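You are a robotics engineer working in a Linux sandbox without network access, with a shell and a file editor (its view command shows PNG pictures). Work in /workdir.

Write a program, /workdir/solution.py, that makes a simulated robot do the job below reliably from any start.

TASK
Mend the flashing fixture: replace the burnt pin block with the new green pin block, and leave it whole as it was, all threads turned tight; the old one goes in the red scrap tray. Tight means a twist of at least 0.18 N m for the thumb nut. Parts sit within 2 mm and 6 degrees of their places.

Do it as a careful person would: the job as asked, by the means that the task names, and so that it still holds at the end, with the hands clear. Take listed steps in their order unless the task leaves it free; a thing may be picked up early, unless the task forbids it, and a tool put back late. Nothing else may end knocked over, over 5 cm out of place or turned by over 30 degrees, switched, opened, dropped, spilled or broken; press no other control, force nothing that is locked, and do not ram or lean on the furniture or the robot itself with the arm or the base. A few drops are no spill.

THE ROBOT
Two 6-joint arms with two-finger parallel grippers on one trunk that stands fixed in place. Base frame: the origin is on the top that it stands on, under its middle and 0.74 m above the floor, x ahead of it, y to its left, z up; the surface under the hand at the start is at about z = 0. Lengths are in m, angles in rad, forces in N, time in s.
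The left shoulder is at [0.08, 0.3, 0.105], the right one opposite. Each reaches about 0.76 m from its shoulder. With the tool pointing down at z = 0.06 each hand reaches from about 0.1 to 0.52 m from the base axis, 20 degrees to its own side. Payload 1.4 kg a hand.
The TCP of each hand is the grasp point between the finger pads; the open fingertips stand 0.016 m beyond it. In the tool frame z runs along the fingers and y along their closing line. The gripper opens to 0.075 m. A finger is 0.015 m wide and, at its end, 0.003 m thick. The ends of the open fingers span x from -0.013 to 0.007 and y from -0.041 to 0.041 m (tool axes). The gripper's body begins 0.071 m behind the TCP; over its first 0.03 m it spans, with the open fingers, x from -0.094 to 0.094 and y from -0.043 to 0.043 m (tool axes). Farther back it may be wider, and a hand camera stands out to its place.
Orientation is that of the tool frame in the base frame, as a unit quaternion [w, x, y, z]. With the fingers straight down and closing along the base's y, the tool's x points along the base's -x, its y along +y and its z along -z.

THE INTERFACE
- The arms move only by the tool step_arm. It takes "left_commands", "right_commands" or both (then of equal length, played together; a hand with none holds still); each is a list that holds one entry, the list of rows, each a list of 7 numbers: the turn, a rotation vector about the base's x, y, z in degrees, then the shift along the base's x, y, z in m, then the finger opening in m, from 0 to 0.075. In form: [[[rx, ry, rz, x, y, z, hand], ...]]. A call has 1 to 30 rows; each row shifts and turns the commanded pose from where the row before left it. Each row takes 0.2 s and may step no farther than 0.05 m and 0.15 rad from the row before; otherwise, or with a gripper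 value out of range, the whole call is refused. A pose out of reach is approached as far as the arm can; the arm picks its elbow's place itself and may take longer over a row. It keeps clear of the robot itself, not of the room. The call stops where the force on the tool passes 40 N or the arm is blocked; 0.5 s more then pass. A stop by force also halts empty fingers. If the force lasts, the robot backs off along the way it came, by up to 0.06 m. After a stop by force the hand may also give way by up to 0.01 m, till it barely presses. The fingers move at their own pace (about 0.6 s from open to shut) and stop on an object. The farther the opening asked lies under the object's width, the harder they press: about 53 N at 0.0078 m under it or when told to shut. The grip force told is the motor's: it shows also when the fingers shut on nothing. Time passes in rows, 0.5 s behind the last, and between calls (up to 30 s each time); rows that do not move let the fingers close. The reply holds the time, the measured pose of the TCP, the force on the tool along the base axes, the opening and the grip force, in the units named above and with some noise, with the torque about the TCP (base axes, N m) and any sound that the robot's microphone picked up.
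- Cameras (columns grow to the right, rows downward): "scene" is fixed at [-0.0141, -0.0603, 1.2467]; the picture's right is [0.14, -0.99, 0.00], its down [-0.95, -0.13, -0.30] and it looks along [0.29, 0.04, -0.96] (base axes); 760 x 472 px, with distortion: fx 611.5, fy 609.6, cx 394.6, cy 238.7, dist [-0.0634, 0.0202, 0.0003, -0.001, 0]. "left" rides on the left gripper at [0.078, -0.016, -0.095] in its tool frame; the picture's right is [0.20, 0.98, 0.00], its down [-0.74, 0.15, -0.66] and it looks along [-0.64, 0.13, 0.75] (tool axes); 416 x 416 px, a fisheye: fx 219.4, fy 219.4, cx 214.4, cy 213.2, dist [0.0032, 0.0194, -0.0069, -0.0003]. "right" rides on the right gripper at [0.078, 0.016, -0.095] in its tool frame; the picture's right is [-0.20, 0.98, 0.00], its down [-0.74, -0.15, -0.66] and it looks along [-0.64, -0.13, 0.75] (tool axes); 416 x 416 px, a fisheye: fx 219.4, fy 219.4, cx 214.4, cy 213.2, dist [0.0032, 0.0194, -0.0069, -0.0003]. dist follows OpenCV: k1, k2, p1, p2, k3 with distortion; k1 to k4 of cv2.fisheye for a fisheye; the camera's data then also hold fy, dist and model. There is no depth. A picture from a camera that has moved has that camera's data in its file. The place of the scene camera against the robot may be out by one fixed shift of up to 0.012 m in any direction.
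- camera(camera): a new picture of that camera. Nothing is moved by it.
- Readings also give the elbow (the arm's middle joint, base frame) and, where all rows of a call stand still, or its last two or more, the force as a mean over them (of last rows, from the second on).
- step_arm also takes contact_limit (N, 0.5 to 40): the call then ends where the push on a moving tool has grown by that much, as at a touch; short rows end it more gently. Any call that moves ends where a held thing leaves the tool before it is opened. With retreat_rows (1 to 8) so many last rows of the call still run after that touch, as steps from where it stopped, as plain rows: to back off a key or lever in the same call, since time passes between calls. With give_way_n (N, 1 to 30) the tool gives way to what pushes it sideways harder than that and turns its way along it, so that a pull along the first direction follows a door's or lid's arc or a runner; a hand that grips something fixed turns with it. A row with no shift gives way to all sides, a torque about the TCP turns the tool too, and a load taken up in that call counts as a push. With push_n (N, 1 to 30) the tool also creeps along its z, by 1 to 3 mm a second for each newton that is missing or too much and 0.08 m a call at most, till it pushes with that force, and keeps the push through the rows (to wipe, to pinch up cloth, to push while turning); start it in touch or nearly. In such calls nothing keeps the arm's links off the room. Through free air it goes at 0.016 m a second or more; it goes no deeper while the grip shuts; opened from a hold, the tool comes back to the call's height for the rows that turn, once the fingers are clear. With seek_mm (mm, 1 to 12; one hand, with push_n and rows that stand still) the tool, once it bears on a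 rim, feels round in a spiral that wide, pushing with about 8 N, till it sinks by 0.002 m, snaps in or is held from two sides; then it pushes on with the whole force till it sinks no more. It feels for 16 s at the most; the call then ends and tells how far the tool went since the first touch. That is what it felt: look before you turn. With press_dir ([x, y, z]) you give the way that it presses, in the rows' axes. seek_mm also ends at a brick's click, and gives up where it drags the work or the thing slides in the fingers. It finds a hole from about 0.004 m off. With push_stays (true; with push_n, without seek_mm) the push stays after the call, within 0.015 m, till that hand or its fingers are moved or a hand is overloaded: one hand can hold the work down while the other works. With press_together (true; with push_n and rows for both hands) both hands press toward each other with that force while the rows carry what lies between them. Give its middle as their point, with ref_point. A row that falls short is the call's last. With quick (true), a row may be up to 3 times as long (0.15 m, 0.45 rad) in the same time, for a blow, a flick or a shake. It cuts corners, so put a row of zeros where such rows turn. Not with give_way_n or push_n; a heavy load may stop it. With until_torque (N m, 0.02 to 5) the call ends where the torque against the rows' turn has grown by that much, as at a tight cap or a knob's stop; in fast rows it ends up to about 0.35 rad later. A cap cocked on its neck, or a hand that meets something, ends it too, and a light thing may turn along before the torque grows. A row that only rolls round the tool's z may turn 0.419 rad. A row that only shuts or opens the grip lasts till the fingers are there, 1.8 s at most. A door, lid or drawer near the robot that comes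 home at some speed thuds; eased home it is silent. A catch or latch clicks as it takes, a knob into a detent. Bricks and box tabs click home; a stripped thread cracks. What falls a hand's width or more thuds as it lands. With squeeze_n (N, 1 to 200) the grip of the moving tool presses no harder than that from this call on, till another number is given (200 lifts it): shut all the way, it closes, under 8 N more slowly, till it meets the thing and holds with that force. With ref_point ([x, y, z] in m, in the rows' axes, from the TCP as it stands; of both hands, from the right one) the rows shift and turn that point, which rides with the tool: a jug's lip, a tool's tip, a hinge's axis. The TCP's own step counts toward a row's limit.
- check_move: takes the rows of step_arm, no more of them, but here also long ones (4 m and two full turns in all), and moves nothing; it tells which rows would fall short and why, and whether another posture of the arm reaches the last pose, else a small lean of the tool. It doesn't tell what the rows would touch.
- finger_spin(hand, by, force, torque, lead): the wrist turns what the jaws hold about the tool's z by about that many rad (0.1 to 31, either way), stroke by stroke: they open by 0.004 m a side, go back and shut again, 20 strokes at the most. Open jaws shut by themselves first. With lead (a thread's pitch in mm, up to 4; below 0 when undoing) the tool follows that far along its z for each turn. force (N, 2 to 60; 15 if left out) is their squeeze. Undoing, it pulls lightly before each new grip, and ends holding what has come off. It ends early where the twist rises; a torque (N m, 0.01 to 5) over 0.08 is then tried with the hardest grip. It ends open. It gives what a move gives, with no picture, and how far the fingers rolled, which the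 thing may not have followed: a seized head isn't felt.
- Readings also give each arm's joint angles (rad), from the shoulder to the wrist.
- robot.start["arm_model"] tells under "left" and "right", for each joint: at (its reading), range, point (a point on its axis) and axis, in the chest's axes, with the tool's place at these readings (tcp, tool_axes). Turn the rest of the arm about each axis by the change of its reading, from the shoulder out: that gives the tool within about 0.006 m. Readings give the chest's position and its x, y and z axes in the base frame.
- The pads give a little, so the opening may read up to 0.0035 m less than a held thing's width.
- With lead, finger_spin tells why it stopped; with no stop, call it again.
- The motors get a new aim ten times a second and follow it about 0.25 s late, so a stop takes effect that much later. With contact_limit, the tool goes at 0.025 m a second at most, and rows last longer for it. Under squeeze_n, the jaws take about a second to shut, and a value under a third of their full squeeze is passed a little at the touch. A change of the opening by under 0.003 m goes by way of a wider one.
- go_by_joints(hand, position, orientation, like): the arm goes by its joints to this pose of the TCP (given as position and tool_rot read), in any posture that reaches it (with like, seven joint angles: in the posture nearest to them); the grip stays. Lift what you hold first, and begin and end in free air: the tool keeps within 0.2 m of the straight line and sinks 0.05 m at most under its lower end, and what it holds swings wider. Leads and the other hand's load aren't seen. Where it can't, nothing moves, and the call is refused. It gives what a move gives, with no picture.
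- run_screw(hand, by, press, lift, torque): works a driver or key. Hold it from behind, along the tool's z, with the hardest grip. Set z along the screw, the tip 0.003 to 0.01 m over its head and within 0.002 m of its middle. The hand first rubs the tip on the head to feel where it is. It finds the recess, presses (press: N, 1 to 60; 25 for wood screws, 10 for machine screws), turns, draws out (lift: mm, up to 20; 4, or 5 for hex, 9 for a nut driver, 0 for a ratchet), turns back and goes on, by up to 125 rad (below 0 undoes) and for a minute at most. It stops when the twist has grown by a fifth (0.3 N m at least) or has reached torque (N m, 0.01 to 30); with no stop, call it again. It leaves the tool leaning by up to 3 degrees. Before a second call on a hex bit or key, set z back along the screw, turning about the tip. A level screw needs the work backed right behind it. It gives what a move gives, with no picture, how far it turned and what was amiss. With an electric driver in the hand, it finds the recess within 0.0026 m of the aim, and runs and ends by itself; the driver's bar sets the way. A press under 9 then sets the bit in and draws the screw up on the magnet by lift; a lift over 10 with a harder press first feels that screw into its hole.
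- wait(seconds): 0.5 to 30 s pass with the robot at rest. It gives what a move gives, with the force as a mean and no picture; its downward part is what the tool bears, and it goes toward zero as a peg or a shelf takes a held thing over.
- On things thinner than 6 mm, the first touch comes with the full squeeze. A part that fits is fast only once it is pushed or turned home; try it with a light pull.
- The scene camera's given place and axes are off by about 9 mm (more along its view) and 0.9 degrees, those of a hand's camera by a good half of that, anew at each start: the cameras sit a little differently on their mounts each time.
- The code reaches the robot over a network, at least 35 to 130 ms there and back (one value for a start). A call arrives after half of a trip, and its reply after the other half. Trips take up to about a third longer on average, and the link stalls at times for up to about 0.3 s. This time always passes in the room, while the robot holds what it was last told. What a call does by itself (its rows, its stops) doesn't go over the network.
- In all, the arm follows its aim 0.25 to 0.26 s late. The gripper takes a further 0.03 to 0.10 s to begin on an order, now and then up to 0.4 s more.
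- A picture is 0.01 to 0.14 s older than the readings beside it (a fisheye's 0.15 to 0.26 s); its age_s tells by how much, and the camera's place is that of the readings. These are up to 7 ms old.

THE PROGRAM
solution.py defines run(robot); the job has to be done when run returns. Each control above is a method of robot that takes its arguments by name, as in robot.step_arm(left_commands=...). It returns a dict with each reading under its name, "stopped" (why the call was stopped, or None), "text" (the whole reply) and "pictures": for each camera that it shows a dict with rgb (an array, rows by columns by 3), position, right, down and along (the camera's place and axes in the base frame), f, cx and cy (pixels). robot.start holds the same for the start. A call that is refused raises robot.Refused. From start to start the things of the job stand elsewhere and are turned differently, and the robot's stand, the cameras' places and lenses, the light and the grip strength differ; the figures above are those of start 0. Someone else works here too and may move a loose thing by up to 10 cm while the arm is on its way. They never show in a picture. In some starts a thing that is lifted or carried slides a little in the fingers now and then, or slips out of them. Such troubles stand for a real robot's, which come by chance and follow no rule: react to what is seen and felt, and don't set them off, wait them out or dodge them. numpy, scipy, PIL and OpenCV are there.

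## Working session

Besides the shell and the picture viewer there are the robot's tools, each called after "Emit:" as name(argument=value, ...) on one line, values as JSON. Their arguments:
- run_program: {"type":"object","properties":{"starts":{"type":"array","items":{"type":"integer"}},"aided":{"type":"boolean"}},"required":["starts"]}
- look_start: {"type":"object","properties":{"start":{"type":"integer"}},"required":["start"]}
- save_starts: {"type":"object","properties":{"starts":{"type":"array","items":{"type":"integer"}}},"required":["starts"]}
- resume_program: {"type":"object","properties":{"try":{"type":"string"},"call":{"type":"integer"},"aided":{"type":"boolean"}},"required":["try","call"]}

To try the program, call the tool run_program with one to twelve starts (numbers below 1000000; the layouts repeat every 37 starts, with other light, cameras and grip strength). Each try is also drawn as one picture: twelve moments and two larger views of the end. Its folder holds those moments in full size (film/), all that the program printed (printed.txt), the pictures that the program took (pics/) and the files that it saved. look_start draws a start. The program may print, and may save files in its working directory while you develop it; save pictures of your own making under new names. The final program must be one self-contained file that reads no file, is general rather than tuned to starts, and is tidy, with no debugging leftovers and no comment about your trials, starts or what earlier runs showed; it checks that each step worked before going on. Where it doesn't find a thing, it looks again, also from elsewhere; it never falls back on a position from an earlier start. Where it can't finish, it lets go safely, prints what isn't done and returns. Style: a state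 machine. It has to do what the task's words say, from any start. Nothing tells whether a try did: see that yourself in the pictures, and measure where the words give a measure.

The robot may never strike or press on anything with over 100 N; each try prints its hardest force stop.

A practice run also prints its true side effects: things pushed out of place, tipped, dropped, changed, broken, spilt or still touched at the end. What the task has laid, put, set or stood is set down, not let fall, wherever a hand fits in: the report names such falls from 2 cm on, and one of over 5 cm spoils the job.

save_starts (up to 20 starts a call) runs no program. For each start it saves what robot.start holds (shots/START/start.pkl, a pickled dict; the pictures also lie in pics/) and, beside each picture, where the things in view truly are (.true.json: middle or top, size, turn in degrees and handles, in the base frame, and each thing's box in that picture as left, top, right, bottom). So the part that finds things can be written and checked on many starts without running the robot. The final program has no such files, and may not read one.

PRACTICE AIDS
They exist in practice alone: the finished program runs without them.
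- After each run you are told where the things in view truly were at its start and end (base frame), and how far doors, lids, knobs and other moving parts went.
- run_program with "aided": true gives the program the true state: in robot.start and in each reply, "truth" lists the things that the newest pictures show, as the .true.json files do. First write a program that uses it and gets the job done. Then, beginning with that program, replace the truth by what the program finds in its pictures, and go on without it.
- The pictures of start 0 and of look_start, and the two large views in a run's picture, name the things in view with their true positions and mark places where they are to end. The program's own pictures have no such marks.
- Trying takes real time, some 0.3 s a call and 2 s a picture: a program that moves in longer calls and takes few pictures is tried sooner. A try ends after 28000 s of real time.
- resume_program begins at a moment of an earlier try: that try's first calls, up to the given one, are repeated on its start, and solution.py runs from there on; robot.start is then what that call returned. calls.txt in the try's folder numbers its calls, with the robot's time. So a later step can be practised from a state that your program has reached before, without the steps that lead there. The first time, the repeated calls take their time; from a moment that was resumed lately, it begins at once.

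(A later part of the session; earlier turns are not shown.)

```bash
cd /workdir; cat dev/src/a_geometry.py dev/src/b_shapes.py dev/src/c_pictures.py
```

```text
from collections import Counter, namedtuple
from contextlib import suppress

import cv2
import numpy as np
from scipy.ndimage import gaussian_filter1d
from scipy.spatial.transform import Rotation

# ---------------------------------------------------------------- geometry

DOWN = np.diag([-1.0, 1.0, -1.0])  # tool pointing down, closing along y
UP = np.array([0.0, 0.0, 1.0])
DEG = np.pi / 180


class Trouble(Exception):
    """A step did not come out as it should."""


def rot(vector):
    return Rotation.from_rotvec(vector).as_matrix()


def rotvec(matrix):
    return Rotation.from_matrix(matrix).as_rotvec()


def rot_z(angle):
    return rot(UP * angle)


def pose(position=(0, 0, 0), turn=None):
    result = np.eye(4)
    result[:3, 3] = position
    if turn is not None:
        result[:3, :3] = turn
    return result


def flat_pose(x, y, z=0.0, yaw=0.0):
    return pose((x, y, z), rot_z(yaw))


def inv(frame):
    return pose(-frame[:3, :3].T @ frame[:3, 3], frame[:3, :3].T)


def apply(frame, points):
    return np.asarray(points) @ frame[:3, :3].T + frame[:3, 3]


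def moved(frame, step):
    """The frame shifted by step[:3] and turned about its own origin by step[3:]."""
    return pose(frame[:3, 3] + step[:3], rot(step[3:]) @ frame[:3, :3])


def raised(frame, height):
    return pose(UP * height) @ frame


def gap(goal, frame):
    """The step that takes frame to goal."""
    return np.r_[goal[:3, 3] - frame[:3, 3], rotvec(goal[:3, :3] @ frame[:3, :3].T)]


def yaw_of(frame):
    return np.arctan2(frame[1, 0] - frame[0, 1], frame[0, 0] + frame[1, 1])


def tilt_of(frame):
    return np.arccos(np.clip(frame[2, 2], -1, 1))


def levelled(frame, z):
    return flat_pose(frame[0, 3], frame[1, 3], z, yaw_of(frame))


def wrap(angle, period=2 * np.pi):
    return (angle + period / 2) % period - period / 2


def norm(vectors):
    return np.linalg.norm(vectors, axis=-1)


def unit(vectors):
    return vectors / (norm(vectors)[..., None] + 1e-12)


def squared_up(matrix):
    u, _, vt = np.linalg.svd(matrix)
    return u @ vt


def spread(*sigmas):
    """Covariance of a step, from three shifts in mm and three turns in degrees."""
    return np.diag((np.array(sigmas) * np.repeat([1e-3, DEG], 3)) ** 2)


# ---------------------------------------------------------------- shapes

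class Box:
    """An upright box in a part's frame. Its edges are looked for only if it has a hue."""

    def __init__(self, hue, half, z0, z1, at=(0, 0), bevel=0.0):
        self.hue, self.bevel = hue, bevel
        self.lo = np.array([at[0] - half[0], at[1] - half[1], z0])
        self.hi = np.array([at[0] + half[0], at[1] + half[1], z1])
        axes, rows = np.eye(3), []
        for k in range(3):
            i, j = (k + 1) % 3, (k + 2) % 3
            count = max(2, round((self.hi[k] - self.lo[k]) / 0.002))
            for si, sj in ((-1, -1), (-1, 1), (1, -1), (1, 1)):
                corner = np.where(axes[i] * si + axes[j] * sj > 0, self.hi, self.lo)
                for t in np.arange(1, count) / count:
                    point = corner + axes[k] * t * (self.hi[k] - self.lo[k])
                    rows.append((point, axes[k], axes[i] * si, axes[j] * sj))
        self.samples = [np.array(column) for column in zip(*rows)]

    def edges(self, eye):
        return facing_edges(eye, *self.samples, self.bevel)

    def hides(self, eye, points, grow):
        way = points - eye
        way[np.abs(way) < 1e-9] = 1e-9
        a, b = (self.lo - grow - eye) / way, (self.hi + grow - eye) / way
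        enter, leave = np.minimum(a, b).max(1), np.maximum(a, b).min(1)
        return (enter < leave) & (enter < 1) & (leave > 0)

    def distance(self, points):
        return norm(np.maximum(np.maximum(self.lo - points, points - self.hi), 0))


class Tub(Box):
    """A box that is open at the top."""

    def __init__(self, hue, half, height, wall):
        super().__init__(hue, (half, half), 0, height, bevel=wall)
        self.walls = [Box(None, np.roll((wall / 2, half), k), 0, height, np.roll((side * (half - wall / 2), 0), k))
                      for k in (0, 1) for side in (-1, 1)]

    def hides(self, eye, points, grow):
        return np.any([wall.hides(eye, points, grow) for wall in self.walls], axis=0)

    def distance(self, points):
        return np.min([wall.distance(points) for wall in self.walls], axis=0)


class Cylinder:
    """An upright cylinder in a part's frame."""

    def __init__(self, hue, radius, z0, z1, at=(0, 0)):
        self.hue, self.radius, self.z0, self.z1 = hue, radius, z0, z1
        self.at = np.array([at[0], at[1], 0.0])
        out = circle(max(12, int(2 * np.pi * radius / 0.0015)))
        ring, ups = self.at + out * radius, np.tile(UP, (len(out), 1))
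        out = np.vstack([out, out])
        self.samples = [np.vstack([ring + UP * z1, ring + UP * z0]), np.cross(UP, out), out,
                        np.vstack([ups, -ups])]

    def edges(self, eye):
        found = [facing_edges(eye, *self.samples, 0.0)]
        side = (eye - self.at)[:2]
        heights = np.arange(self.z0 + 0.001, self.z1 - 0.0005, 0.002)
        if norm(side) > 2 * self.radius:
            for sign in (-1, 1):
                angle = np.arctan2(side[1], side[0]) + sign * np.arccos(self.radius / norm(side))
                out = np.tile([np.cos(angle), np.sin(angle), 0], (len(heights), 1))
                found.append((self.at + out * self.radius + np.outer(heights, UP),
                              np.tile(UP, (len(heights), 1)), out, np.ones(len(heights), bool)))
        return [np.concatenate(column) for column in zip(*found)]

    def hides(self, eye, points, grow):
        way, eye = points - eye, eye - self.at
        way[np.abs(way) < 1e-9] = 1e-9
        a, b = (self.z0 - grow - eye[2]) / way[:, 2], (self.z1 + grow - eye[2]) / way[:, 2]
        enter, leave = np.maximum(np.minimum(a, b), 0), np.minimum(np.maximum(a, b), 1)
        nearest = np.clip(-(way[:, :2] @ eye[:2]) / (way[:, :2] ** 2).sum(1), enter, leave)
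        return (enter < leave) & (norm(eye[:2] + nearest[:, None] * way[:, :2]) < self.radius + grow)

    def distance(self, points):
        return np.hypot(np.maximum(norm((points - self.at)[:, :2]) - self.radius, 0),
                        np.maximum(np.maximum(self.z0 - points[:, 2], points[:, 2] - self.z1), 0))


def circle(count):
    angles = np.linspace(0, 2 * np.pi, count, endpoint=False)
    return np.column_stack([np.cos(angles), np.sin(angles), np.zeros(count)])


def facing_edges(eye, points, along, face_a, face_b, bevel):
    """Edge points that face the eye: place, direction, outward normal, whether on the outline."""
    view = unit(eye - points)
    a, b = (view * face_a).sum(1), (view * face_b).sum(1)
    out = unit(np.cross(along, view))
    out *= np.sign((out * (face_a + face_b)).sum(1))[:, None]
    rim = (a > 0) != (b > 0)
    keep = rim | ((a > 0.15) & (b > 0.15))
    points = points + bevel * (np.where(rim[:, None], out, unit(face_a + face_b)) - face_a - face_b)
    return points[keep], along[keep], out[keep], rim[keep]


# Each shape is a list of solids around its own foot, the one that is easiest to spot first.
# The fixture's long side runs along y.
STUD_Y, STUD_TOP = 0.056, 0.071
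BASE = [Box("blue", (0.045, 0.08), 0, 0.018, bevel=0.0015), Box(None, (0.012, 0.102), 0, 0.004),
        Box("not blue", (0.0248, 0.0248), 0.018, 0.022),
        *(Cylinder(hue, radius, z0, z1, (0, y)) for y in (-STUD_Y, STUD_Y) for hue, radius, z0, z1 in
          ((None, 0.008, 0.018, 0.03), ("not blue", 0.008, 0.0339, 0.034), (None, 0.003, 0.034, STUD_TOP)))]
PLATE = [Box("tan", (0.025, 0.072), 0, 0.006)]
BRIDGE = [Box("red", (0.011, 0.07), 0.0093, 0.019, bevel=0.0005),
          *(Box(None, (0.01, 0.003), 0, 0.008, (0, y)) for y in (-0.066, 0.066))]
NUT = [Cylinder("brass", 0.0128, 0.004, 0.014)]
BOARD_DISC = 0.0028
BOARD = [Box("tape", (0.0075, 0.0033), 0.003, 0.008, (0.0012, 0.0105)), Cylinder("white", 0.0175, 0.0027, BOARD_DISC),
         Box(None, (0.0075, 0.0102), 0.003, 0.008, (0.001, -0.003)), Cylinder(None, 0.0045, 0.003, 0.007, (-0.0105, 0))]
NEW_BLOCK = [Box("green", (0.021, 0.021), 0, 0.015)]
OLD_BLOCK = [Box("brown", (0.021, 0.021), 0, 0.015)]
TRAY = [Tub("red", 0.055, 0.028, 0.003)]
POLE = np.array([0.03, 0.0])  # the foot of the scene camera's pole

# A finger in the tool frame: z, x of its far edge, its thickness. The near edge is straight.
FINGER = np.array([[0.016, -0.0057, 0.0026], [0.0, -0.0202, 0.0055], [-0.012, -0.0312, 0.0077],
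                   [-0.025, -0.0429, 0.0132], [-0.05, -0.0655, 0.0237], [-0.06, -0.074, 0.026]])
FINGER_NEAR = 0.0057
FINGER_TIP = 0.016
FINGER_REACH = 0.017  # from the TCP to where the fingertips touch


def finger_edges(z, opening, side):
    """Points at heights z on a finger's outer, near and far edge."""
    far, thick = (np.interp(-z, -FINGER[:, 0], FINGER[:, k]) for k in (1, 2))
    slope = np.clip(0.002 - z, 0, None) * 0.062
    near = np.full(len(z), FINGER_NEAR)
    return [np.column_stack([x, side * (opening / 2 + y), z])
            for x, y in ((near, thick), (near, slope), (far, slope))]


def hand_points(opening):
    """Points in the tool frame that enclose the fingers, the gripper's body and its camera."""
    heights = np.arange(FINGER_REACH, -0.06, -0.004)
    points = []
    for side in (-1, 1):
        outer, near, _ = finger_edges(heights, opening, side)
        back = np.interp(heights, (-0.044, FINGER_REACH), (-0.094, -0.008))
        for edge in (outer, near):
            points += [edge + np.outer(share * (back - FINGER_NEAR), (1, 0, 0)) for share in (0, 0.5, 1)]
        points.append([[-0.094, side * 0.05, -0.071], [0.01, side * 0.05, -0.071], [0.1, side * 0.03, -0.075]])
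    return np.vstack(points)


def shape_points(shape):
    return np.vstack([solid.samples[0][::2] for solid in shape])


def clearance(points, parts):
    """The least distance between the points and the parts, given as (shape, frame)."""
    return min((solid.distance(apply(inv(frame), points)).min(initial=1)
                for shape, frame in parts for solid in shape), default=1)


# ---------------------------------------------------------------- pictures

# Hue angle, its tolerance and the least saturation, in white-balanced log colour.
HUES = {"blue": (140, 45, 0.12), "tan": (-75, 35, 0.2), "brass": (-70, 35, 0.2),
        "tape": (-78, 30, 0.4), "brown": (-60, 40, 0.15), "red": (-5, 35, 0.35), "green": (-150, 35, 0.3)}
CELL = 0.002
BENCH_CELLS = np.stack(np.meshgrid(np.arange(0.06, 0.56, CELL), np.arange(-0.44, 0.44, CELL), [0.0],
                                   indexing="ij"), -1)[:, :, 0]


class Picture:
    """One picture with its lens, balanced on the grey of the bench mat."""

    def __init__(self, shot):
        self.rgb = np.asarray(shot["rgb"])
        self.size = np.array(self.rgb.shape[1::-1])
        self.focal = np.array([shot["f"], shot.get("fy", shot["f"])])
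        self.centre = np.array([shot["cx"], shot["cy"]])
        self.dist = np.array(shot.get("dist", np.zeros(5)), float)
        self.fisheye = shot.get("model") == "fisheye"
        self.told = pose(shot["position"],
                         squared_up(np.column_stack([shot["right"], shot["down"], shot["along"]])))
        self.camera = self.told
        self.pixels = np.stack(np.meshgrid(*map(np.arange, self.size)), -1)
        self.clear = ((self.pixels > 1) & (self.pixels < self.size - 2)).all(-1)
        if self.fisheye:
            self.clear &= norm(self.pixels - self.centre) < 1.04 * self.focal[0]
        self.image = self.rgb.astype(np.float32) / self.mat_colour().astype(np.float32)
        logs = np.log(cv2.GaussianBlur(self.image, (0, 0), 0.7) + 0.06)
        self.chroma = logs[..., [0, 2]] - logs[..., 1:2]
        self.maps = {}
        self.carried = []  # the load in the fingers, as (shape, frame)
        self.oriented = False  # whether the camera's place was checked on the fixture

    def mat_colour(self):
        pixels = self.pixels[::4, ::4][self.clear[::4, ::4]]
        spots = self.on_plane(pixels, 0.0)
        colours = cv2.blur(self.rgb, (3, 3))[pixels[:, 1], pixels[:, 0]] + 1.0
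        keep = ((spots[:, 0] > 0) & (spots[:, 0] < 0.43) & (np.abs(spots[:, 1]) < 0.45)
                & (colours.min(1) > 45) & (colours.max(1) < 245))
        colours = colours[keep] if keep.sum() > 50 else colours
        chroma = np.log(colours[:, [0, 2]] / colours[:, 1:2])
        mode = np.median(chroma, 0)
        for width in (0.2, 0.1, 0.05):
            weights = np.exp(-0.5 * (norm(chroma - mode) / width) ** 2) + 1e-9
            mode = np.average(chroma, 0, weights)
        return np.average(colours[:, 1], 0, weights) * np.exp([mode[0], 0, mode[1]])

    def project(self, points):
        """Pixels of points given in the camera's frame."""
        x, y, z, k = points[..., 0], points[..., 1], points[..., 2], self.dist
        if self.fisheye:
            radius = np.hypot(x, y) + 1e-12
            angle = np.minimum(np.arctan2(radius, z), 1.5)
            q = angle * angle
            gain = angle * (1 + q * (k[0] + q * (k[1] + q * (k[2] + q * k[3])))) / radius
            return np.stack([x * gain, y * gain], -1) * self.focal + self.centre
        x, y = x / z, y / z
        q = x * x + y * y
        gain = 1 + q * (k[0] + q * (k[1] + q * k[4]))
        return np.stack([x * gain + 2 * k[2] * x * y + k[3] * (q + 2 * x * x),
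                         y * gain + 2 * k[3] * x * y + k[2] * (q + 2 * y * y)], -1) * self.focal + self.centre

    def where(self, points):
        """Pixels of points given on the bench."""
        return self.project(apply(inv(self.camera), points))

    def on_plane(self, pixels, z):
        """Where the rays through these pixels meet the level plane at height z."""
        aim = goal = (pixels - self.centre) / self.focal
        for _ in range(6):
            angle = norm(aim)[..., None]
            rays = np.concatenate([unit(aim) * np.sin(angle), np.cos(angle)] if self.fisheye
                                  else [aim, np.ones_like(angle)], -1)
            aim = aim + goal - (self.project(rays) - self.centre) / self.focal
        rays = rays @ self.camera[:3, :3].T
        return self.camera[:3, 3] + rays * (z - self.camera[2, 3]) / np.minimum(rays[..., 2:], -1e-3)

    def mask_hand(self, mount, opening):
        """Leave out the pixels that the hand covers."""
        covered = np.zeros(self.clear.shape, np.uint8)
        for side in (-1, 1):
            pixels = self.project(apply(inv(mount), finger_edges(FINGER[:, 0], opening, side)))
            for k in range(len(FINGER) - 1):
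                corners = np.round(pixels[:, k:k + 2].reshape(-1, 2)).astype(np.int32)
                cv2.fillConvexPoly(covered, cv2.convexHull(corners), 1)
        body = [[FINGER_NEAR, y, -0.058] for y in np.linspace(-0.2, 0.2, 21)]
        line = self.project(apply(inv(mount), body))
        line = np.vstack([line, [[2000, 2000], [-2000, 2000]]])
        cv2.fillPoly(covered, [np.round(line).astype(np.int32)], 1)
        self.clear &= cv2.dilate(covered, np.ones((3, 3))) == 0

    def hue(self, name):
        """How surely each pixel has this colour, from 0 to 1."""
        if name not in self.maps:
            if name == "white":
                least = self.image.min(2)
                sure = (np.clip((least / (cv2.GaussianBlur(least, (0, 0), 15) + 0.02) - 1.05) / 0.25, 0, 1)
                        * np.clip(2 - norm(self.chroma) / 0.15, 0, 1))
            elif name == "not blue":
                sure = 1 - self.hue("blue")
            else:
                middle, tolerance, least = HUES[name]
                off = np.abs(wrap(np.arctan2(self.chroma[..., 1], self.chroma[..., 0]) / DEG - middle, 360))
                sure = np.clip((tolerance - off) / 15 + 0.5, 0, 1) * np.clip(norm(self.chroma) / least - 0.5, 0, 1)
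            if name == "brass":
                sure = np.maximum(sure, np.clip((self.rgb[..., :2].min(-1) - 225.0) / 20, 0, 1))
            self.maps[name] = sure.astype(np.float32)
        return self.maps[name]

    def sees(self, pixels):
        index = np.clip(np.round(pixels), 0, self.size - 1).astype(int)
        return self.clear[index[..., 1], index[..., 0]]


def sample(image, pixels):
    pixels = np.clip(pixels, -1, 5000).astype(np.float32)
    return cv2.remap(image, pixels[..., 0], pixels[..., 1], cv2.INTER_LINEAR, borderMode=cv2.BORDER_REPLICATE)


def hidden(eye, points, parts, skip=None):
    """Which points lie behind one of the parts, given as (shape, frame)."""
    result = np.zeros(len(points), bool)
    for shape, frame in parts:
        back = inv(frame)
        for solid in shape:
            if solid is not skip:
                result |= solid.hides(apply(back, eye), apply(back, points), 0.0008)
    return result


def outline(eye, parts, others=()):
    """Edge points of the parts that can be seen from eye, with their colours."""
    found = []
    for index, (shape, frame) in enumerate(parts):
        rest = list(parts[:index]) + list(parts[index + 1:]) + list(others)
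        for solid in shape:
            if solid.hue:
                points, along, out, rim = solid.edges(apply(inv(frame), eye))
                points = apply(frame, points)
                ahead = points + unit(eye - points) * 0.003
                keep = ~(hidden(eye, ahead, rest) | hidden(eye, ahead, [(shape, frame)], solid))
                found.append((points[keep], along[keep] @ frame[:3, :3].T, out[keep] @ frame[:3, :3].T,
                              rim[keep], np.full(keep.sum(), solid.hue)))
    return [np.concatenate(column) for column in zip(*found)]


def across(picture, frame, points, along, out):
    """Pixels of edge points, and their outward normals in the picture."""
    pixels = picture.project(apply(frame, points))
    tangent = picture.project(apply(frame, points + along * 1e-4)) - pixels
    normals = unit(tangent[:, ::-1] * [-1, 1])
    outward = picture.project(apply(frame, points + out * 1e-4)) - pixels
    return pixels, normals * np.where((normals * outward).sum(1) < 0, -1, 1)[:, None]


def best_peaks(offsets, slope, merit, reach):
    """The best peak of each profile of slopes, to a fraction of a pixel, and its score."""
    middle = slope[:, 6:-6]
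    score = merit * (middle >= slope[:, 5:-7]) * (middle > slope[:, 7:-5]) * (middle > 0.02)
    score = score * np.minimum(middle / 0.15, 1) * np.exp(-0.5 * (offsets[6:-6] / reach) ** 2)
    rows, best = np.arange(len(score)), score.argmax(1)
    a, b, c = (slope[rows, best + k] for k in (5, 6, 7))
    fraction = np.clip(0.25 * (a - c) / np.minimum(a - 2 * b + c, -1e-9), -0.5, 0.5)
    return offsets[best + 6] + fraction, score[rows, best]


def find_edges(picture, pixels, normals, rim, hues, reach):
    """How far along its normal each edge really lies, and how well it shows."""
    offsets = np.arange(-reach - 3, reach + 3.01, 0.5)
    lines = pixels[:, None] + offsets[:, None] * normals[:, None]
    change = gaussian_filter1d(sample(picture.image, lines), 1.2, axis=1, order=1) * 2
    light = change.mean(2)
    slope = np.sqrt(light ** 2 + 3 * ((change - light[..., None]) ** 2).mean(2))
    own = np.zeros(slope.shape)
    for hue in set(hues):
        own[hues == hue] = sample(picture.hue(hue), lines[hues == hue])
    inside, outside = (own[:, 2:-10] + own[:, 3:-9]) / 2, (own[:, 10:-2] + own[:, 9:-3]) / 2
    merit = (0.1 + inside) * np.where(rim[:, None], 1.15 - outside, 0.5 * (0.15 + outside))
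    return best_peaks(offsets, slope, merit * picture.sees(lines[:, 2:-10]) * picture.sees(lines[:, 10:-2]), reach)


def adjust(picture, place, step, prior, points, normals, goal, score, reach):
    """Robust least squares on the step that brings the points onto their edges."""
    def errors(x):
        return (picture.project(apply(place(x), points)) * normals).sum(1) - goal

    error = errors(step)
    slopes = np.column_stack([(errors(step + 1e-5 * axis) - error) / 1e-5 for axis in np.eye(6)])
    stiffness = np.linalg.inv(prior)
    for width in reach * np.array([1, 0.6, 0.4, 0.3, 0.25, 0.25]):
        weights = np.minimum(3 * score, 1) / (1 + (error / width) ** 2) ** 2 / (0.5 * reach ** 2)
        information = slopes.T @ (slopes * weights[:, None]) + stiffness
        step = step - np.linalg.solve(information, slopes.T @ (weights * error) + stiffness @ step)
        error = errors(step)
    return step, np.linalg.inv(information), (np.abs(error) < 1) & (score > 0.05)


class Fit:
    """The step, within the prior, that lays the parts' edges on those of the picture.

    place(step) is the parts' frame in the camera's. quality is the share of the outline in
    view that was met, count the number of its points.
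    """

    def __init__(self, picture, place, prior, parts, others=(), step=None, reaches=(6, 4, 3, 2, 2)):
        self.step = np.zeros(6) if step is None else step
        self.covariance, self.quality, self.count = prior, 0.0, 0
        for reach in reaches:
            frame = place(self.step)
            points, along, out, rim, hues = outline(inv(frame)[:3, 3], parts, others)
            pixels, normals = across(picture, frame, points, along, out)
            keep = (picture.sees(pixels + 2 * normals) & picture.sees(pixels - 2 * normals) & (rim | (reach <= 3)))
            points, pixels, normals, rim, hues = (x[keep] for x in (points, pixels, normals, rim, hues))
            if rim.sum() < 10:
                self.quality, self.count = 0.0, 0
                return
            shift, score = find_edges(picture, pixels, normals, rim, hues, reach)
            self.step, self.covariance, met = adjust(picture, place, self.step, prior, points, normals,
                                                     (pixels * normals).sum(1) + shift, score, reach)
            self.quality, self.count = met[rim].mean(), int(rim.sum())
        self.pixels, self.met = picture.project(apply(place(self.step), points)), met


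def best_fit(picture, place, prior, parts, others, guess):
    """The fit from the expected place or, if that is poor, the best of several; guess() gives a step."""
    fit = Fit(picture, place, prior, parts, others)
    if fit.quality < 0.8:
        fit = max(fit, Fit(picture, place, prior, parts, others, guess()), key=lambda f: f.quality)
    if 0.3 < fit.quality < 0.88:
        nudges = 0.002 * np.vstack([np.eye(6)[:2], -np.eye(6)[:2]])
        fit = max(fit, *(Fit(picture, place, prior, parts, others, fit.step + nudge, (2, 2, 2)) for nudge in nudges),
                  key=lambda f: f.quality)
    return fit


def search(picture, frame, parts, reach, yaws, others=(), grain=0.002):
    """The place near frame, on its level, where the parts' colours fit best: score and frame."""
    ticks = np.arange(-reach, reach + 1e-6, grain)
    shifts = np.array([[x, y, 0] for x in ticks for y in ticks])
    eye, best = picture.camera[:3, 3], (-1.0, frame)
    for yaw in yaws:
        turned = moved(frame, np.r_[0, 0, 0, UP * yaw])
        points, _, out, rim, hues = outline(eye, [(shape, turned @ at) for shape, at in parts], others)
        total, count = np.zeros(len(shifts)), np.zeros(len(shifts))
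        for hue in set(hues[rim]):
            pick = np.flatnonzero(rim & (hues == hue))[::max(1, rim.sum() // 60)]
            inner, outer = (picture.where(points[pick] + side * 1.2 * grain * out[pick] + shifts[:, None])
                            for side in (-1, 1))
            seen = picture.sees(inner) & picture.sees(outer)
            total += (seen * (sample(picture.hue(hue), inner) - sample(picture.hue(hue), outer))).sum(1)
            count += (0.25 + 0.75 * seen).sum(1)
        scores = total / np.maximum(count, 1)
        if scores.max() > best[0]:
            best = (scores.max(), pose(shifts[scores.argmax()]) @ turned)
    return best


def blobs(picture, hue, z, least, most, others=()):
    """Middles of the patches of this colour over the bench whose area (m²) lies in the range."""
    cells = BENCH_CELLS + UP * z
    pixels = picture.where(cells)
    patch = (sample(picture.hue(hue), pixels) > 0.5) & picture.sees(pixels)
    patch[patch] = ~hidden(picture.camera[:3, 3], cells[patch], others)
    patch = cv2.morphologyEx(patch.astype(np.uint8), cv2.MORPH_OPEN, np.ones((2, 2)))
    _, _, stats, middles = cv2.connectedComponentsWithStats(patch)
    return [cells[0, 0] + CELL * np.array([middles[k, 1], middles[k, 0], 0])
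            for k in np.argsort(-stats[:, 4]) if k and least < stats[k, 4] * CELL ** 2 < most]


def bare_cells(picture, others):
    """Which cells of the bench the picture shows, and which of them are bare mat."""
    eye, pixels = picture.camera[:3, 3], picture.where(BENCH_CELLS)
    seen = picture.sees(pixels) & (norm(BENCH_CELLS - eye) < 1.8 * eye[2])
    seen[seen] = ~hidden(eye, BENCH_CELLS[seen], others)
    light = sample(cv2.GaussianBlur(picture.image.mean(2), (0, 0), 0.7), pixels)
    around = cv2.medianBlur(np.clip(light * 100, 0, 255).astype(np.uint8), 21) / 100
    return seen, ((norm(sample(picture.chroma, pixels)) < 0.16) & (light > 0.3)
                  & (light < 1.35 * around) & (light > 0.6 * around))


def coloured_cells(picture, others):
    """Which cells of the bench show a patch of colour, well away from the parts."""
    seen = cv2.erode(bare_cells(picture, others)[0].astype(np.uint8), np.ones((7, 7)))
    coloured = norm(sample(picture.chroma, picture.where(BENCH_CELLS))) > 0.25
    return cv2.morphologyEx(seen * coloured, cv2.MORPH_OPEN, np.ones((3, 3))) > 0


def fit_mount(picture, mount, opening):
    """The camera's true place in the tool frame, from the fingers' outline; None if unclear."""
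    def place(x):
        return inv(mount) @ moved(np.eye(4), x)

    heights = np.arange(0.015, -0.04, -0.002)
    points, along, out = [], [], []
    for side in (-1, 1):
        edges, beyond = finger_edges(heights, opening, side), finger_edges(heights + 1e-4, opening, side)
        for k, sign in ((0, 1), (2, -1)):
            points += list(edges[k])
            along += list(unit(beyond[k] - edges[k]))
            out += [[0, side * sign, 0]] * len(heights)
        points += [[FINGER_NEAR, side * (opening / 2 + 0.0012), FINGER_TIP]] * 4
        along += [[0, 1, 0]] * 4
        out += [[0, 0, 1]] * 4
    points, along, out = np.array(points), np.array(along), np.array(out)
    grey, step = picture.image.mean(2), np.zeros(6)
    for reach in (30, 20, 12, 8, 5, 3, 2, 2):
        pixels, normals = across(picture, place(step), points, along, out)
        offsets = np.arange(-reach - 3, reach + 3.01, 0.5)
        lines = sample(grey, pixels[:, None] + offsets[:, None] * normals[:, None])
        slope = gaussian_filter1d(lines, 1.2, axis=1, order=1) * 2
        shift, score = best_peaks(offsets, slope, np.clip((0.8 - lines[:, 1:-11]) / 0.3, 0, 1), reach)
        step, _, met = adjust(picture, place, step, spread(6, 6, 6, 0.3, 0.3, 0.3), points, normals,
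                              (pixels * normals).sum(1) + shift, score, reach)
    return inv(place(step)) if met.mean() > 0.7 else None
```

```bash
cd /workdir; cat dev/src/d_arm.py
```

```text
# ---------------------------------------------------------------- arms

class Chain:
    """Kinematics of one arm, in the base frame."""

    def __init__(self, start, hand):
        model = start["arm_model"][hand]
        chest = pose(start["chest position"], squared_up(np.array(start["chest axes"]).T))
        used = norm(np.array(model["axis"])) > 0.5
        self.zero, self.limits = np.array(model["at"])[used], np.array(model["range"])[used]
        self.limits[2, 0] = 0.68  # with a straighter elbow the arm no longer follows its commands
        self.points = apply(chest, np.array(model["point"])[used])
        self.axes = unit(np.array(model["axis"])[used] @ chest[:3, :3].T)
        self.tool = chest @ pose(model["tcp"], squared_up(np.array(model["tool_axes"]).T))

    def forward(self, joints):
        """The tool's frame and its Jacobian."""
        frame, axes, points = np.eye(4), [], []
        for point, axis, turn in zip(self.points, self.axes, rot(self.axes * (joints - self.zero)[:, None])):
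            axes.append(frame[:3, :3] @ axis)
            points.append(apply(frame, point))
            frame = frame @ pose(point - turn @ point, turn)
        frame = frame @ self.tool
        return frame, np.vstack([np.cross(axes, frame[:3, 3] - np.array(points)).T, np.array(axes).T])

    def bearing(self, position):
        way = position[:2] - self.points[0, :2]
        return np.arctan2(way[1], way[0])

    def heading(self, tool):
        """The tool's turn about the vertical, counted so that the wrist never has to pass its stop."""
        bearing = self.bearing(tool[:3, 3])
        return bearing + wrap(yaw_of(tool[:3, :3] @ DOWN) - bearing)

    def between(self, start, goal, pace, turn):
        """Tool frames from start to goal, at most pace and turn apart."""
        ends = []
        for frame in (start, goal):
            yaw = self.heading(frame)
            ends.append(np.r_[frame[:3, 3], yaw, rotvec(frame[:3, :3] @ DOWN @ rot_z(-yaw))])
        way = ends[1] - ends[0]
        count = int(np.ceil(max(norm(way[:3]) / pace, (abs(way[3]) + norm(way[4:])) / turn, 1)))
        return [pose(x[:3], rot(x[4:]) @ rot_z(x[3]) @ DOWN) for x in np.linspace(*ends, count + 1)]

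    def solve(self, tool):
        """Joint angles for this tool frame, and whether they reach it."""
        joints, bearing = self.zero.copy(), self.bearing(tool[:3, 3])
        joints[0] = bearing * self.axes[0, 2]
        joints[5] = (self.heading(tool) - bearing) * self.axes[5, 2]
        for _ in range(25):
            frame, jacobian = self.forward(joints)
            error = gap(tool, frame)
            if np.abs(error).max() < 1e-4:
                return joints, True
            step = np.linalg.solve(jacobian.T @ jacobian + 1e-5 * np.eye(6), jacobian.T @ error)
            joints = joints + step * min(1, 0.4 / np.abs(step).max())
        return joints, False

    def slack(self, tool):
        """How far the joints stay from their stops; below zero if out of reach."""
        joints, reached = self.solve(tool)
        return min((joints - self.limits[:, 0]).min(), (self.limits[:, 1] - joints).min()) if reached else -1.0


def tool_at(position, yaw, lean=0.0):
    """A tool frame that points down, turned by yaw and leaning away from its camera by lean."""
    return pose(position, rot_z(yaw) @ rot([0, -lean, 0]) @ DOWN)


class Link:
    """The robot and its newest readings."""

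    def __init__(self, robot):
        self.robot, self.reply = robot, robot.start

    def call(self, name, **arguments):
        try:
            self.reply = getattr(self.robot, name)(**arguments)
        except self.robot.Refused as refusal:
            raise Trouble(f"{name} was refused: {refusal}")
        return self.reply

    def shot(self, camera):
        return self.robot.camera(camera=camera)["pictures"][camera]


class Arm:
    """One arm. It learns from its pictures how far the true tool lies from the readings."""

    # The error is that of six joint offsets, a fixed shift, and a part that changes as it moves.
    WANDER = spread(1.8, 1.8, 1.8, 0.5, 0.5, 0.5)
    PLAY = spread(0.6, 0.6, 0.6, 0.2, 0.2, 0.2)
    SPARE = 0.009  # the least that the fingers open beyond a thing's width

    def __init__(self, link, hand):
        start = link.robot.start
        self.link, self.hand = link, hand
        self.side = 1 if hand == "left" else -1
        self.chain = Chain(start, hand)
        self.home = self.aim = self.last_look = self.reading()
        self.opening = 0.075
        self.load = self.grip = None  # the part in the fingers, and how it was taken
        self.hold = self.first_hold = None  # its frame in the tool's, now and at first
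        self.mount = inv(self.reading()) @ Picture(start["pictures"][hand]).told
        self.state = np.zeros(15)
        self.doubt = np.diag(np.r_[np.array([1, 0.7, 0.7, 2.5, 2.5, 2.5]) * DEG, 0.02, 0.02, 0.003, np.zeros(6)] ** 2)
        self.doubt[9:, 9:] = self.WANDER

    def read(self, name):
        return np.array(self.link.reply[f"{self.hand}_{name}"], float)

    def reading(self):
        return pose(self.read("position"), Rotation.from_quat(np.roll(self.read("tool_rot"), -1)).as_matrix())

    def error_map(self, reading):
        jacobian = self.chain.forward(self.chain.solve(reading)[0])[1]
        return np.hstack([jacobian, np.eye(6)[:, :3], np.eye(6)])

    def kept(self, reading):
        """How much of the error seen in the last picture still holds at this reading."""
        step = gap(reading, self.last_look)
        return np.exp(-norm(step[:3]) / 0.25 - norm(step[3:]) / 2.0)

    def error(self, reading):
        return self.error_map(reading) @ (self.state * np.repeat([1, self.kept(reading)], [9, 6]))

    def tool(self):
        """The best guess of where the tool truly is."""
        reading = self.reading()
        return moved(reading, self.error(reading))

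    def reading_for(self, tool):
        reading = tool
        for _ in range(2):
            reading = moved(tool, -self.error(reading))
        return reading

    def slack(self, tool):
        return self.chain.slack(self.reading_for(tool))

    def reachable(self, tool, margin=1.5 * DEG):
        """The tool frame, leaning outward as little as is needed to reach it; None if out of reach."""
        bearing = self.chain.bearing(tool[:3, 3])
        for lean in np.r_[0:8:1.5, 9:41:3] * DEG:
            leaning = moved(tool, np.array([0, 0, 0, np.sin(bearing), -np.cos(bearing), 0]) * lean)
            if self.slack(leaning) > margin:
                return leaning
        return None

    def path(self, start, goal, turn=0.26):
        """Tool frames that it can reach, along the straight way from start to goal."""
        frames = [self.reachable(frame) for frame in self.chain.between(start, goal, 0.02, turn)]
        if any(frame is None for frame in frames[1:]):
            raise Trouble(f"the way is out of the {self.hand} arm's reach")
        return [start] + frames[1:]

    # Looking

    def find_mount(self):
        """Measure where the camera sits, from the fingers in its picture; tells whether it could."""
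        mount = fit_mount(Picture(self.link.shot(self.hand)), self.mount, float(self.read("opening")))
        if mount is not None:
            self.mount = mount
        return mount is not None

    def look(self):
        """A picture from the hand, with the camera's place as well as it is known."""
        reading, keep = self.reading(), self.kept(self.reading())
        fade = np.repeat([1, keep], [9, 6])
        self.state, self.doubt = self.state * fade, self.doubt * np.outer(fade, fade)
        self.doubt[9:, 9:] += (1 - keep ** 2) * self.WANDER + self.PLAY
        self.last_look = reading
        picture = Picture(self.link.shot(self.hand))
        picture.mask_hand(self.mount, float(self.read("opening")))
        picture.camera = self.tool() @ self.mount
        return picture

    def tool_doubt(self):
        errors = self.error_map(self.reading())
        return errors @ self.doubt @ errors.T

    def take_bearings(self, picture, parts, others=(), least=0.55):
        """Correct the tool's place by parts whose places are known."""
        tool, prior = self.tool(), self.tool_doubt()

        def place(step):
            return inv(moved(tool, step) @ self.mount)

        def guess():
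            reach, middle = np.clip(3.5 * np.sqrt(prior[0, 0] + prior[1, 1]), 0.008, 0.05), parts[0][1]
            _, seen = search(picture, middle, [(shape, inv(middle) @ at) for shape, at in parts], reach,
                             np.array([-3, 0, 3]) * DEG, others)
            return gap(middle @ inv(seen) @ tool, tool)

        fit = best_fit(picture, place, prior, parts, others, guess)
        fit.good = fit.quality >= least and fit.count >= 30
        if fit.good:
            gain = self.doubt @ self.error_map(self.reading()).T @ np.linalg.inv(prior)
            self.state = self.state + gain @ fit.step
            self.doubt = self.doubt - gain @ (prior - fit.covariance) @ gain.T
            picture.camera = self.tool() @ self.mount
        return fit

    def find_hold(self, picture):
        """Measure how the load sits in the fingers; tells whether it could."""
        def place(step):
            return inv(self.mount) @ moved(self.first_hold, step)

        prior, parts = spread(2, 0.4, 2, 0.5, 2.5, 0.5), [(self.load.shape, np.eye(4))]
        last = gap(self.hold, self.first_hold)
        fit = Fit(picture, place, prior, parts, step=last, reaches=(4, 3, 2, 2))
        if fit.quality < 0.8:
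            slides = [np.array([x, 0, z, 0, pivot * DEG, 0]) for x in (-0.004, 0, 0.004)
                      for z in (0, 0.004) for pivot in (-8, 0, 8)]
            other = max((Fit(picture, place, 4 * prior, parts, step=last + slide) for slide in slides),
                        key=lambda f: f.quality)
            if other.quality > fit.quality + 0.1:
                fit = other
        if fit.quality >= 0.6:
            self.hold = moved(self.first_hold, fit.step)
        return fit.quality >= 0.6

    def carried(self):
        """The load as a list of (shape, frame)."""
        return [(self.load.shape, self.tool() @ self.hold)] if self.load else []

    def present_grip(self):
        return self.grip._replace(tool=inv(self.hold))

    # Moving

    def call(self, name, **arguments):
        reply = self.link.call(name, **arguments)
        if self.load and self.read("opening") < self.grip.width - 0.006:
            self.load.frame, self.load, self.aim = self.tool() @ self.hold, None, self.reading()
            raise Trouble("it slipped out of the fingers")
        return reply

    def play(self, steps, **options):
        """Run rows, given as steps; returns why they ended early, or None."""
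        for first in range(0, len(steps), 30):
            rows = [[*map(float, step[3:] / DEG), *map(float, step[:3]), float(self.opening)]
                    for step in steps[first:first + 30]]
            reply = self.call("step_arm", **{f"{self.hand}_commands": [rows]}, **options)
            if reply["stopped"] or "out of reach" in reply["text"]:
                self.aim = self.reading()
                return reply["stopped"] or "out of reach"
            for step in steps[first:first + 30]:
                self.aim = moved(self.aim, step)
        return None

    def steps(self, readings, pace):
        frames = [frame for a, b in zip([self.aim] + readings, readings)
                  for frame in self.chain.between(a, b, pace, min(0.13, 8 * pace))[1:]]
        return [gap(after, before) for before, after in zip([self.aim] + frames, frames)]

    def try_move(self, *tools, pace=0.025, **options):
        """Go through these true tool frames; returns why it ended early, or None."""
        return self.play(self.steps([self.reading_for(tool) for tool in tools], pace) + [np.zeros(6)], **options)

    def move(self, *tools, **options):
        why = self.try_move(*tools, **options)
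        if why:
            raise Trouble(f"the {self.hand} arm did not get through: {why}")

    def roll(self, start, end, **options):
        """Wait for the fingers to get to their opening, then turn briskly on the spot."""
        readings = [self.reading_for(frame) for frame in self.path(start, end, 0.35)[1:]]
        steps = [gap(after, before) for before, after in zip([self.aim] + readings, readings)]
        why = self.play([np.zeros(6), *steps, np.zeros(6)], quick=True, **options)
        if why:
            raise Trouble(f"the {self.hand} wrist did not get round: {why}")

    def settle(self, tool, within=0.0007):
        """Work the tool onto this frame against the joints' friction.

        It always arrives from above: only then does it keep its line when it goes on down.
        """
        goal = self.reading_for(tool)
        if norm(gap(goal, self.aim)[:3]) > 0.003:
            self.move(tool, pace=0.004)
        for gain in (1, 0.6, 0.6, 0.6):
            error = gap(goal, self.reading())
            if norm(error[:3] * [1, 1, 0.6]) < within and norm(error[3:5]) < DEG and abs(error[5]) < 0.5 * DEG:
                break
            if norm(error[:3]) > 0.012:
                raise Trouble(f"the {self.hand} hand is held off its place")
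            self.aim = moved(goal, -gain * error)
            self.move(*self.path(tool, raised(tool, 0.007))[1:], tool, pace=0.003)
        self.aim = goal

    def lower(self, tool, expected, most=13):
        """Go down towards this frame till the tool bears on something; tells whether it does.

        Friction can pass for a touch, so one above the expected height must take a push of most.
        """
        limit, goal = 4, self.reading_for(tool)
        for _ in range(12):
            before = self.tool()[2, 3]
            why = self.try_move(tool, pace=0.002, contact_limit=limit)
            if why == "out of reach":
                raise Trouble(f"the {self.hand} arm cannot reach down there")
            if not why:
                return False
            self.aim = raised(goal, self.aim[2, 3] - goal[2, 3])
            if before - self.tool()[2, 3] < 0.0007:
                if before < expected or limit >= most:
                    break
                limit += 3
        return True

    def jiggle(self, tool):
        """Ease off and come down again, swaying about this frame's line so that the load finds its opening."""
        start, frames = raised(tool, self.tool()[2, 3] + 0.003 - tool[2, 3]), []
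        for k in range(28):
            sway, way = 0.0022 * np.sin(k * np.pi / 3), 0.26 * k
            frames.append(moved(start, np.array([sway * np.cos(way), sway * np.sin(way), -0.0002 * k,
                                                 0, 0, np.sin(0.7 * k) * DEG])))
        self.move(*frames, raised(start, -0.0056))

    def draw(self, tool):
        """Pull the load up to this frame; tells whether it came."""
        for _ in range(6):
            before = self.tool()[2, 3]
            why = self.try_move(*self.path(self.tool(), tool)[1:], pace=0.004, contact_limit=14)
            if not why or self.tool()[2, 3] - before < 0.001:
                break
        return tool[2, 3] - self.tool()[2, 3] < 0.0055

    def sink_to(self, z):
        """The tool frame straight under the present one, at this height."""
        tool = self.tool()
        return raised(tool, z - tool[2, 3])

    def open(self, opening):
        self.load, self.opening = None, min(opening, 0.075)
        self.play([np.zeros(6)] * 3)

    def shut(self, squeeze):
        """Shut the fingers; returns the opening at which they stop."""
        self.opening = 0.0
        self.play([np.zeros(6)] * 6, squeeze_n=squeeze)
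        return float(self.read("opening"))

    def take(self, part, grip, hold):
        self.load, self.grip, self.hold, self.first_hold = part, grip, hold, hold

    def release(self):
        """Take the push off the load, and let go of it."""
        self.play([np.r_[0.0012 * UP, 0, 0, 0]])
        self.open(self.grip.width + self.SPARE)
```

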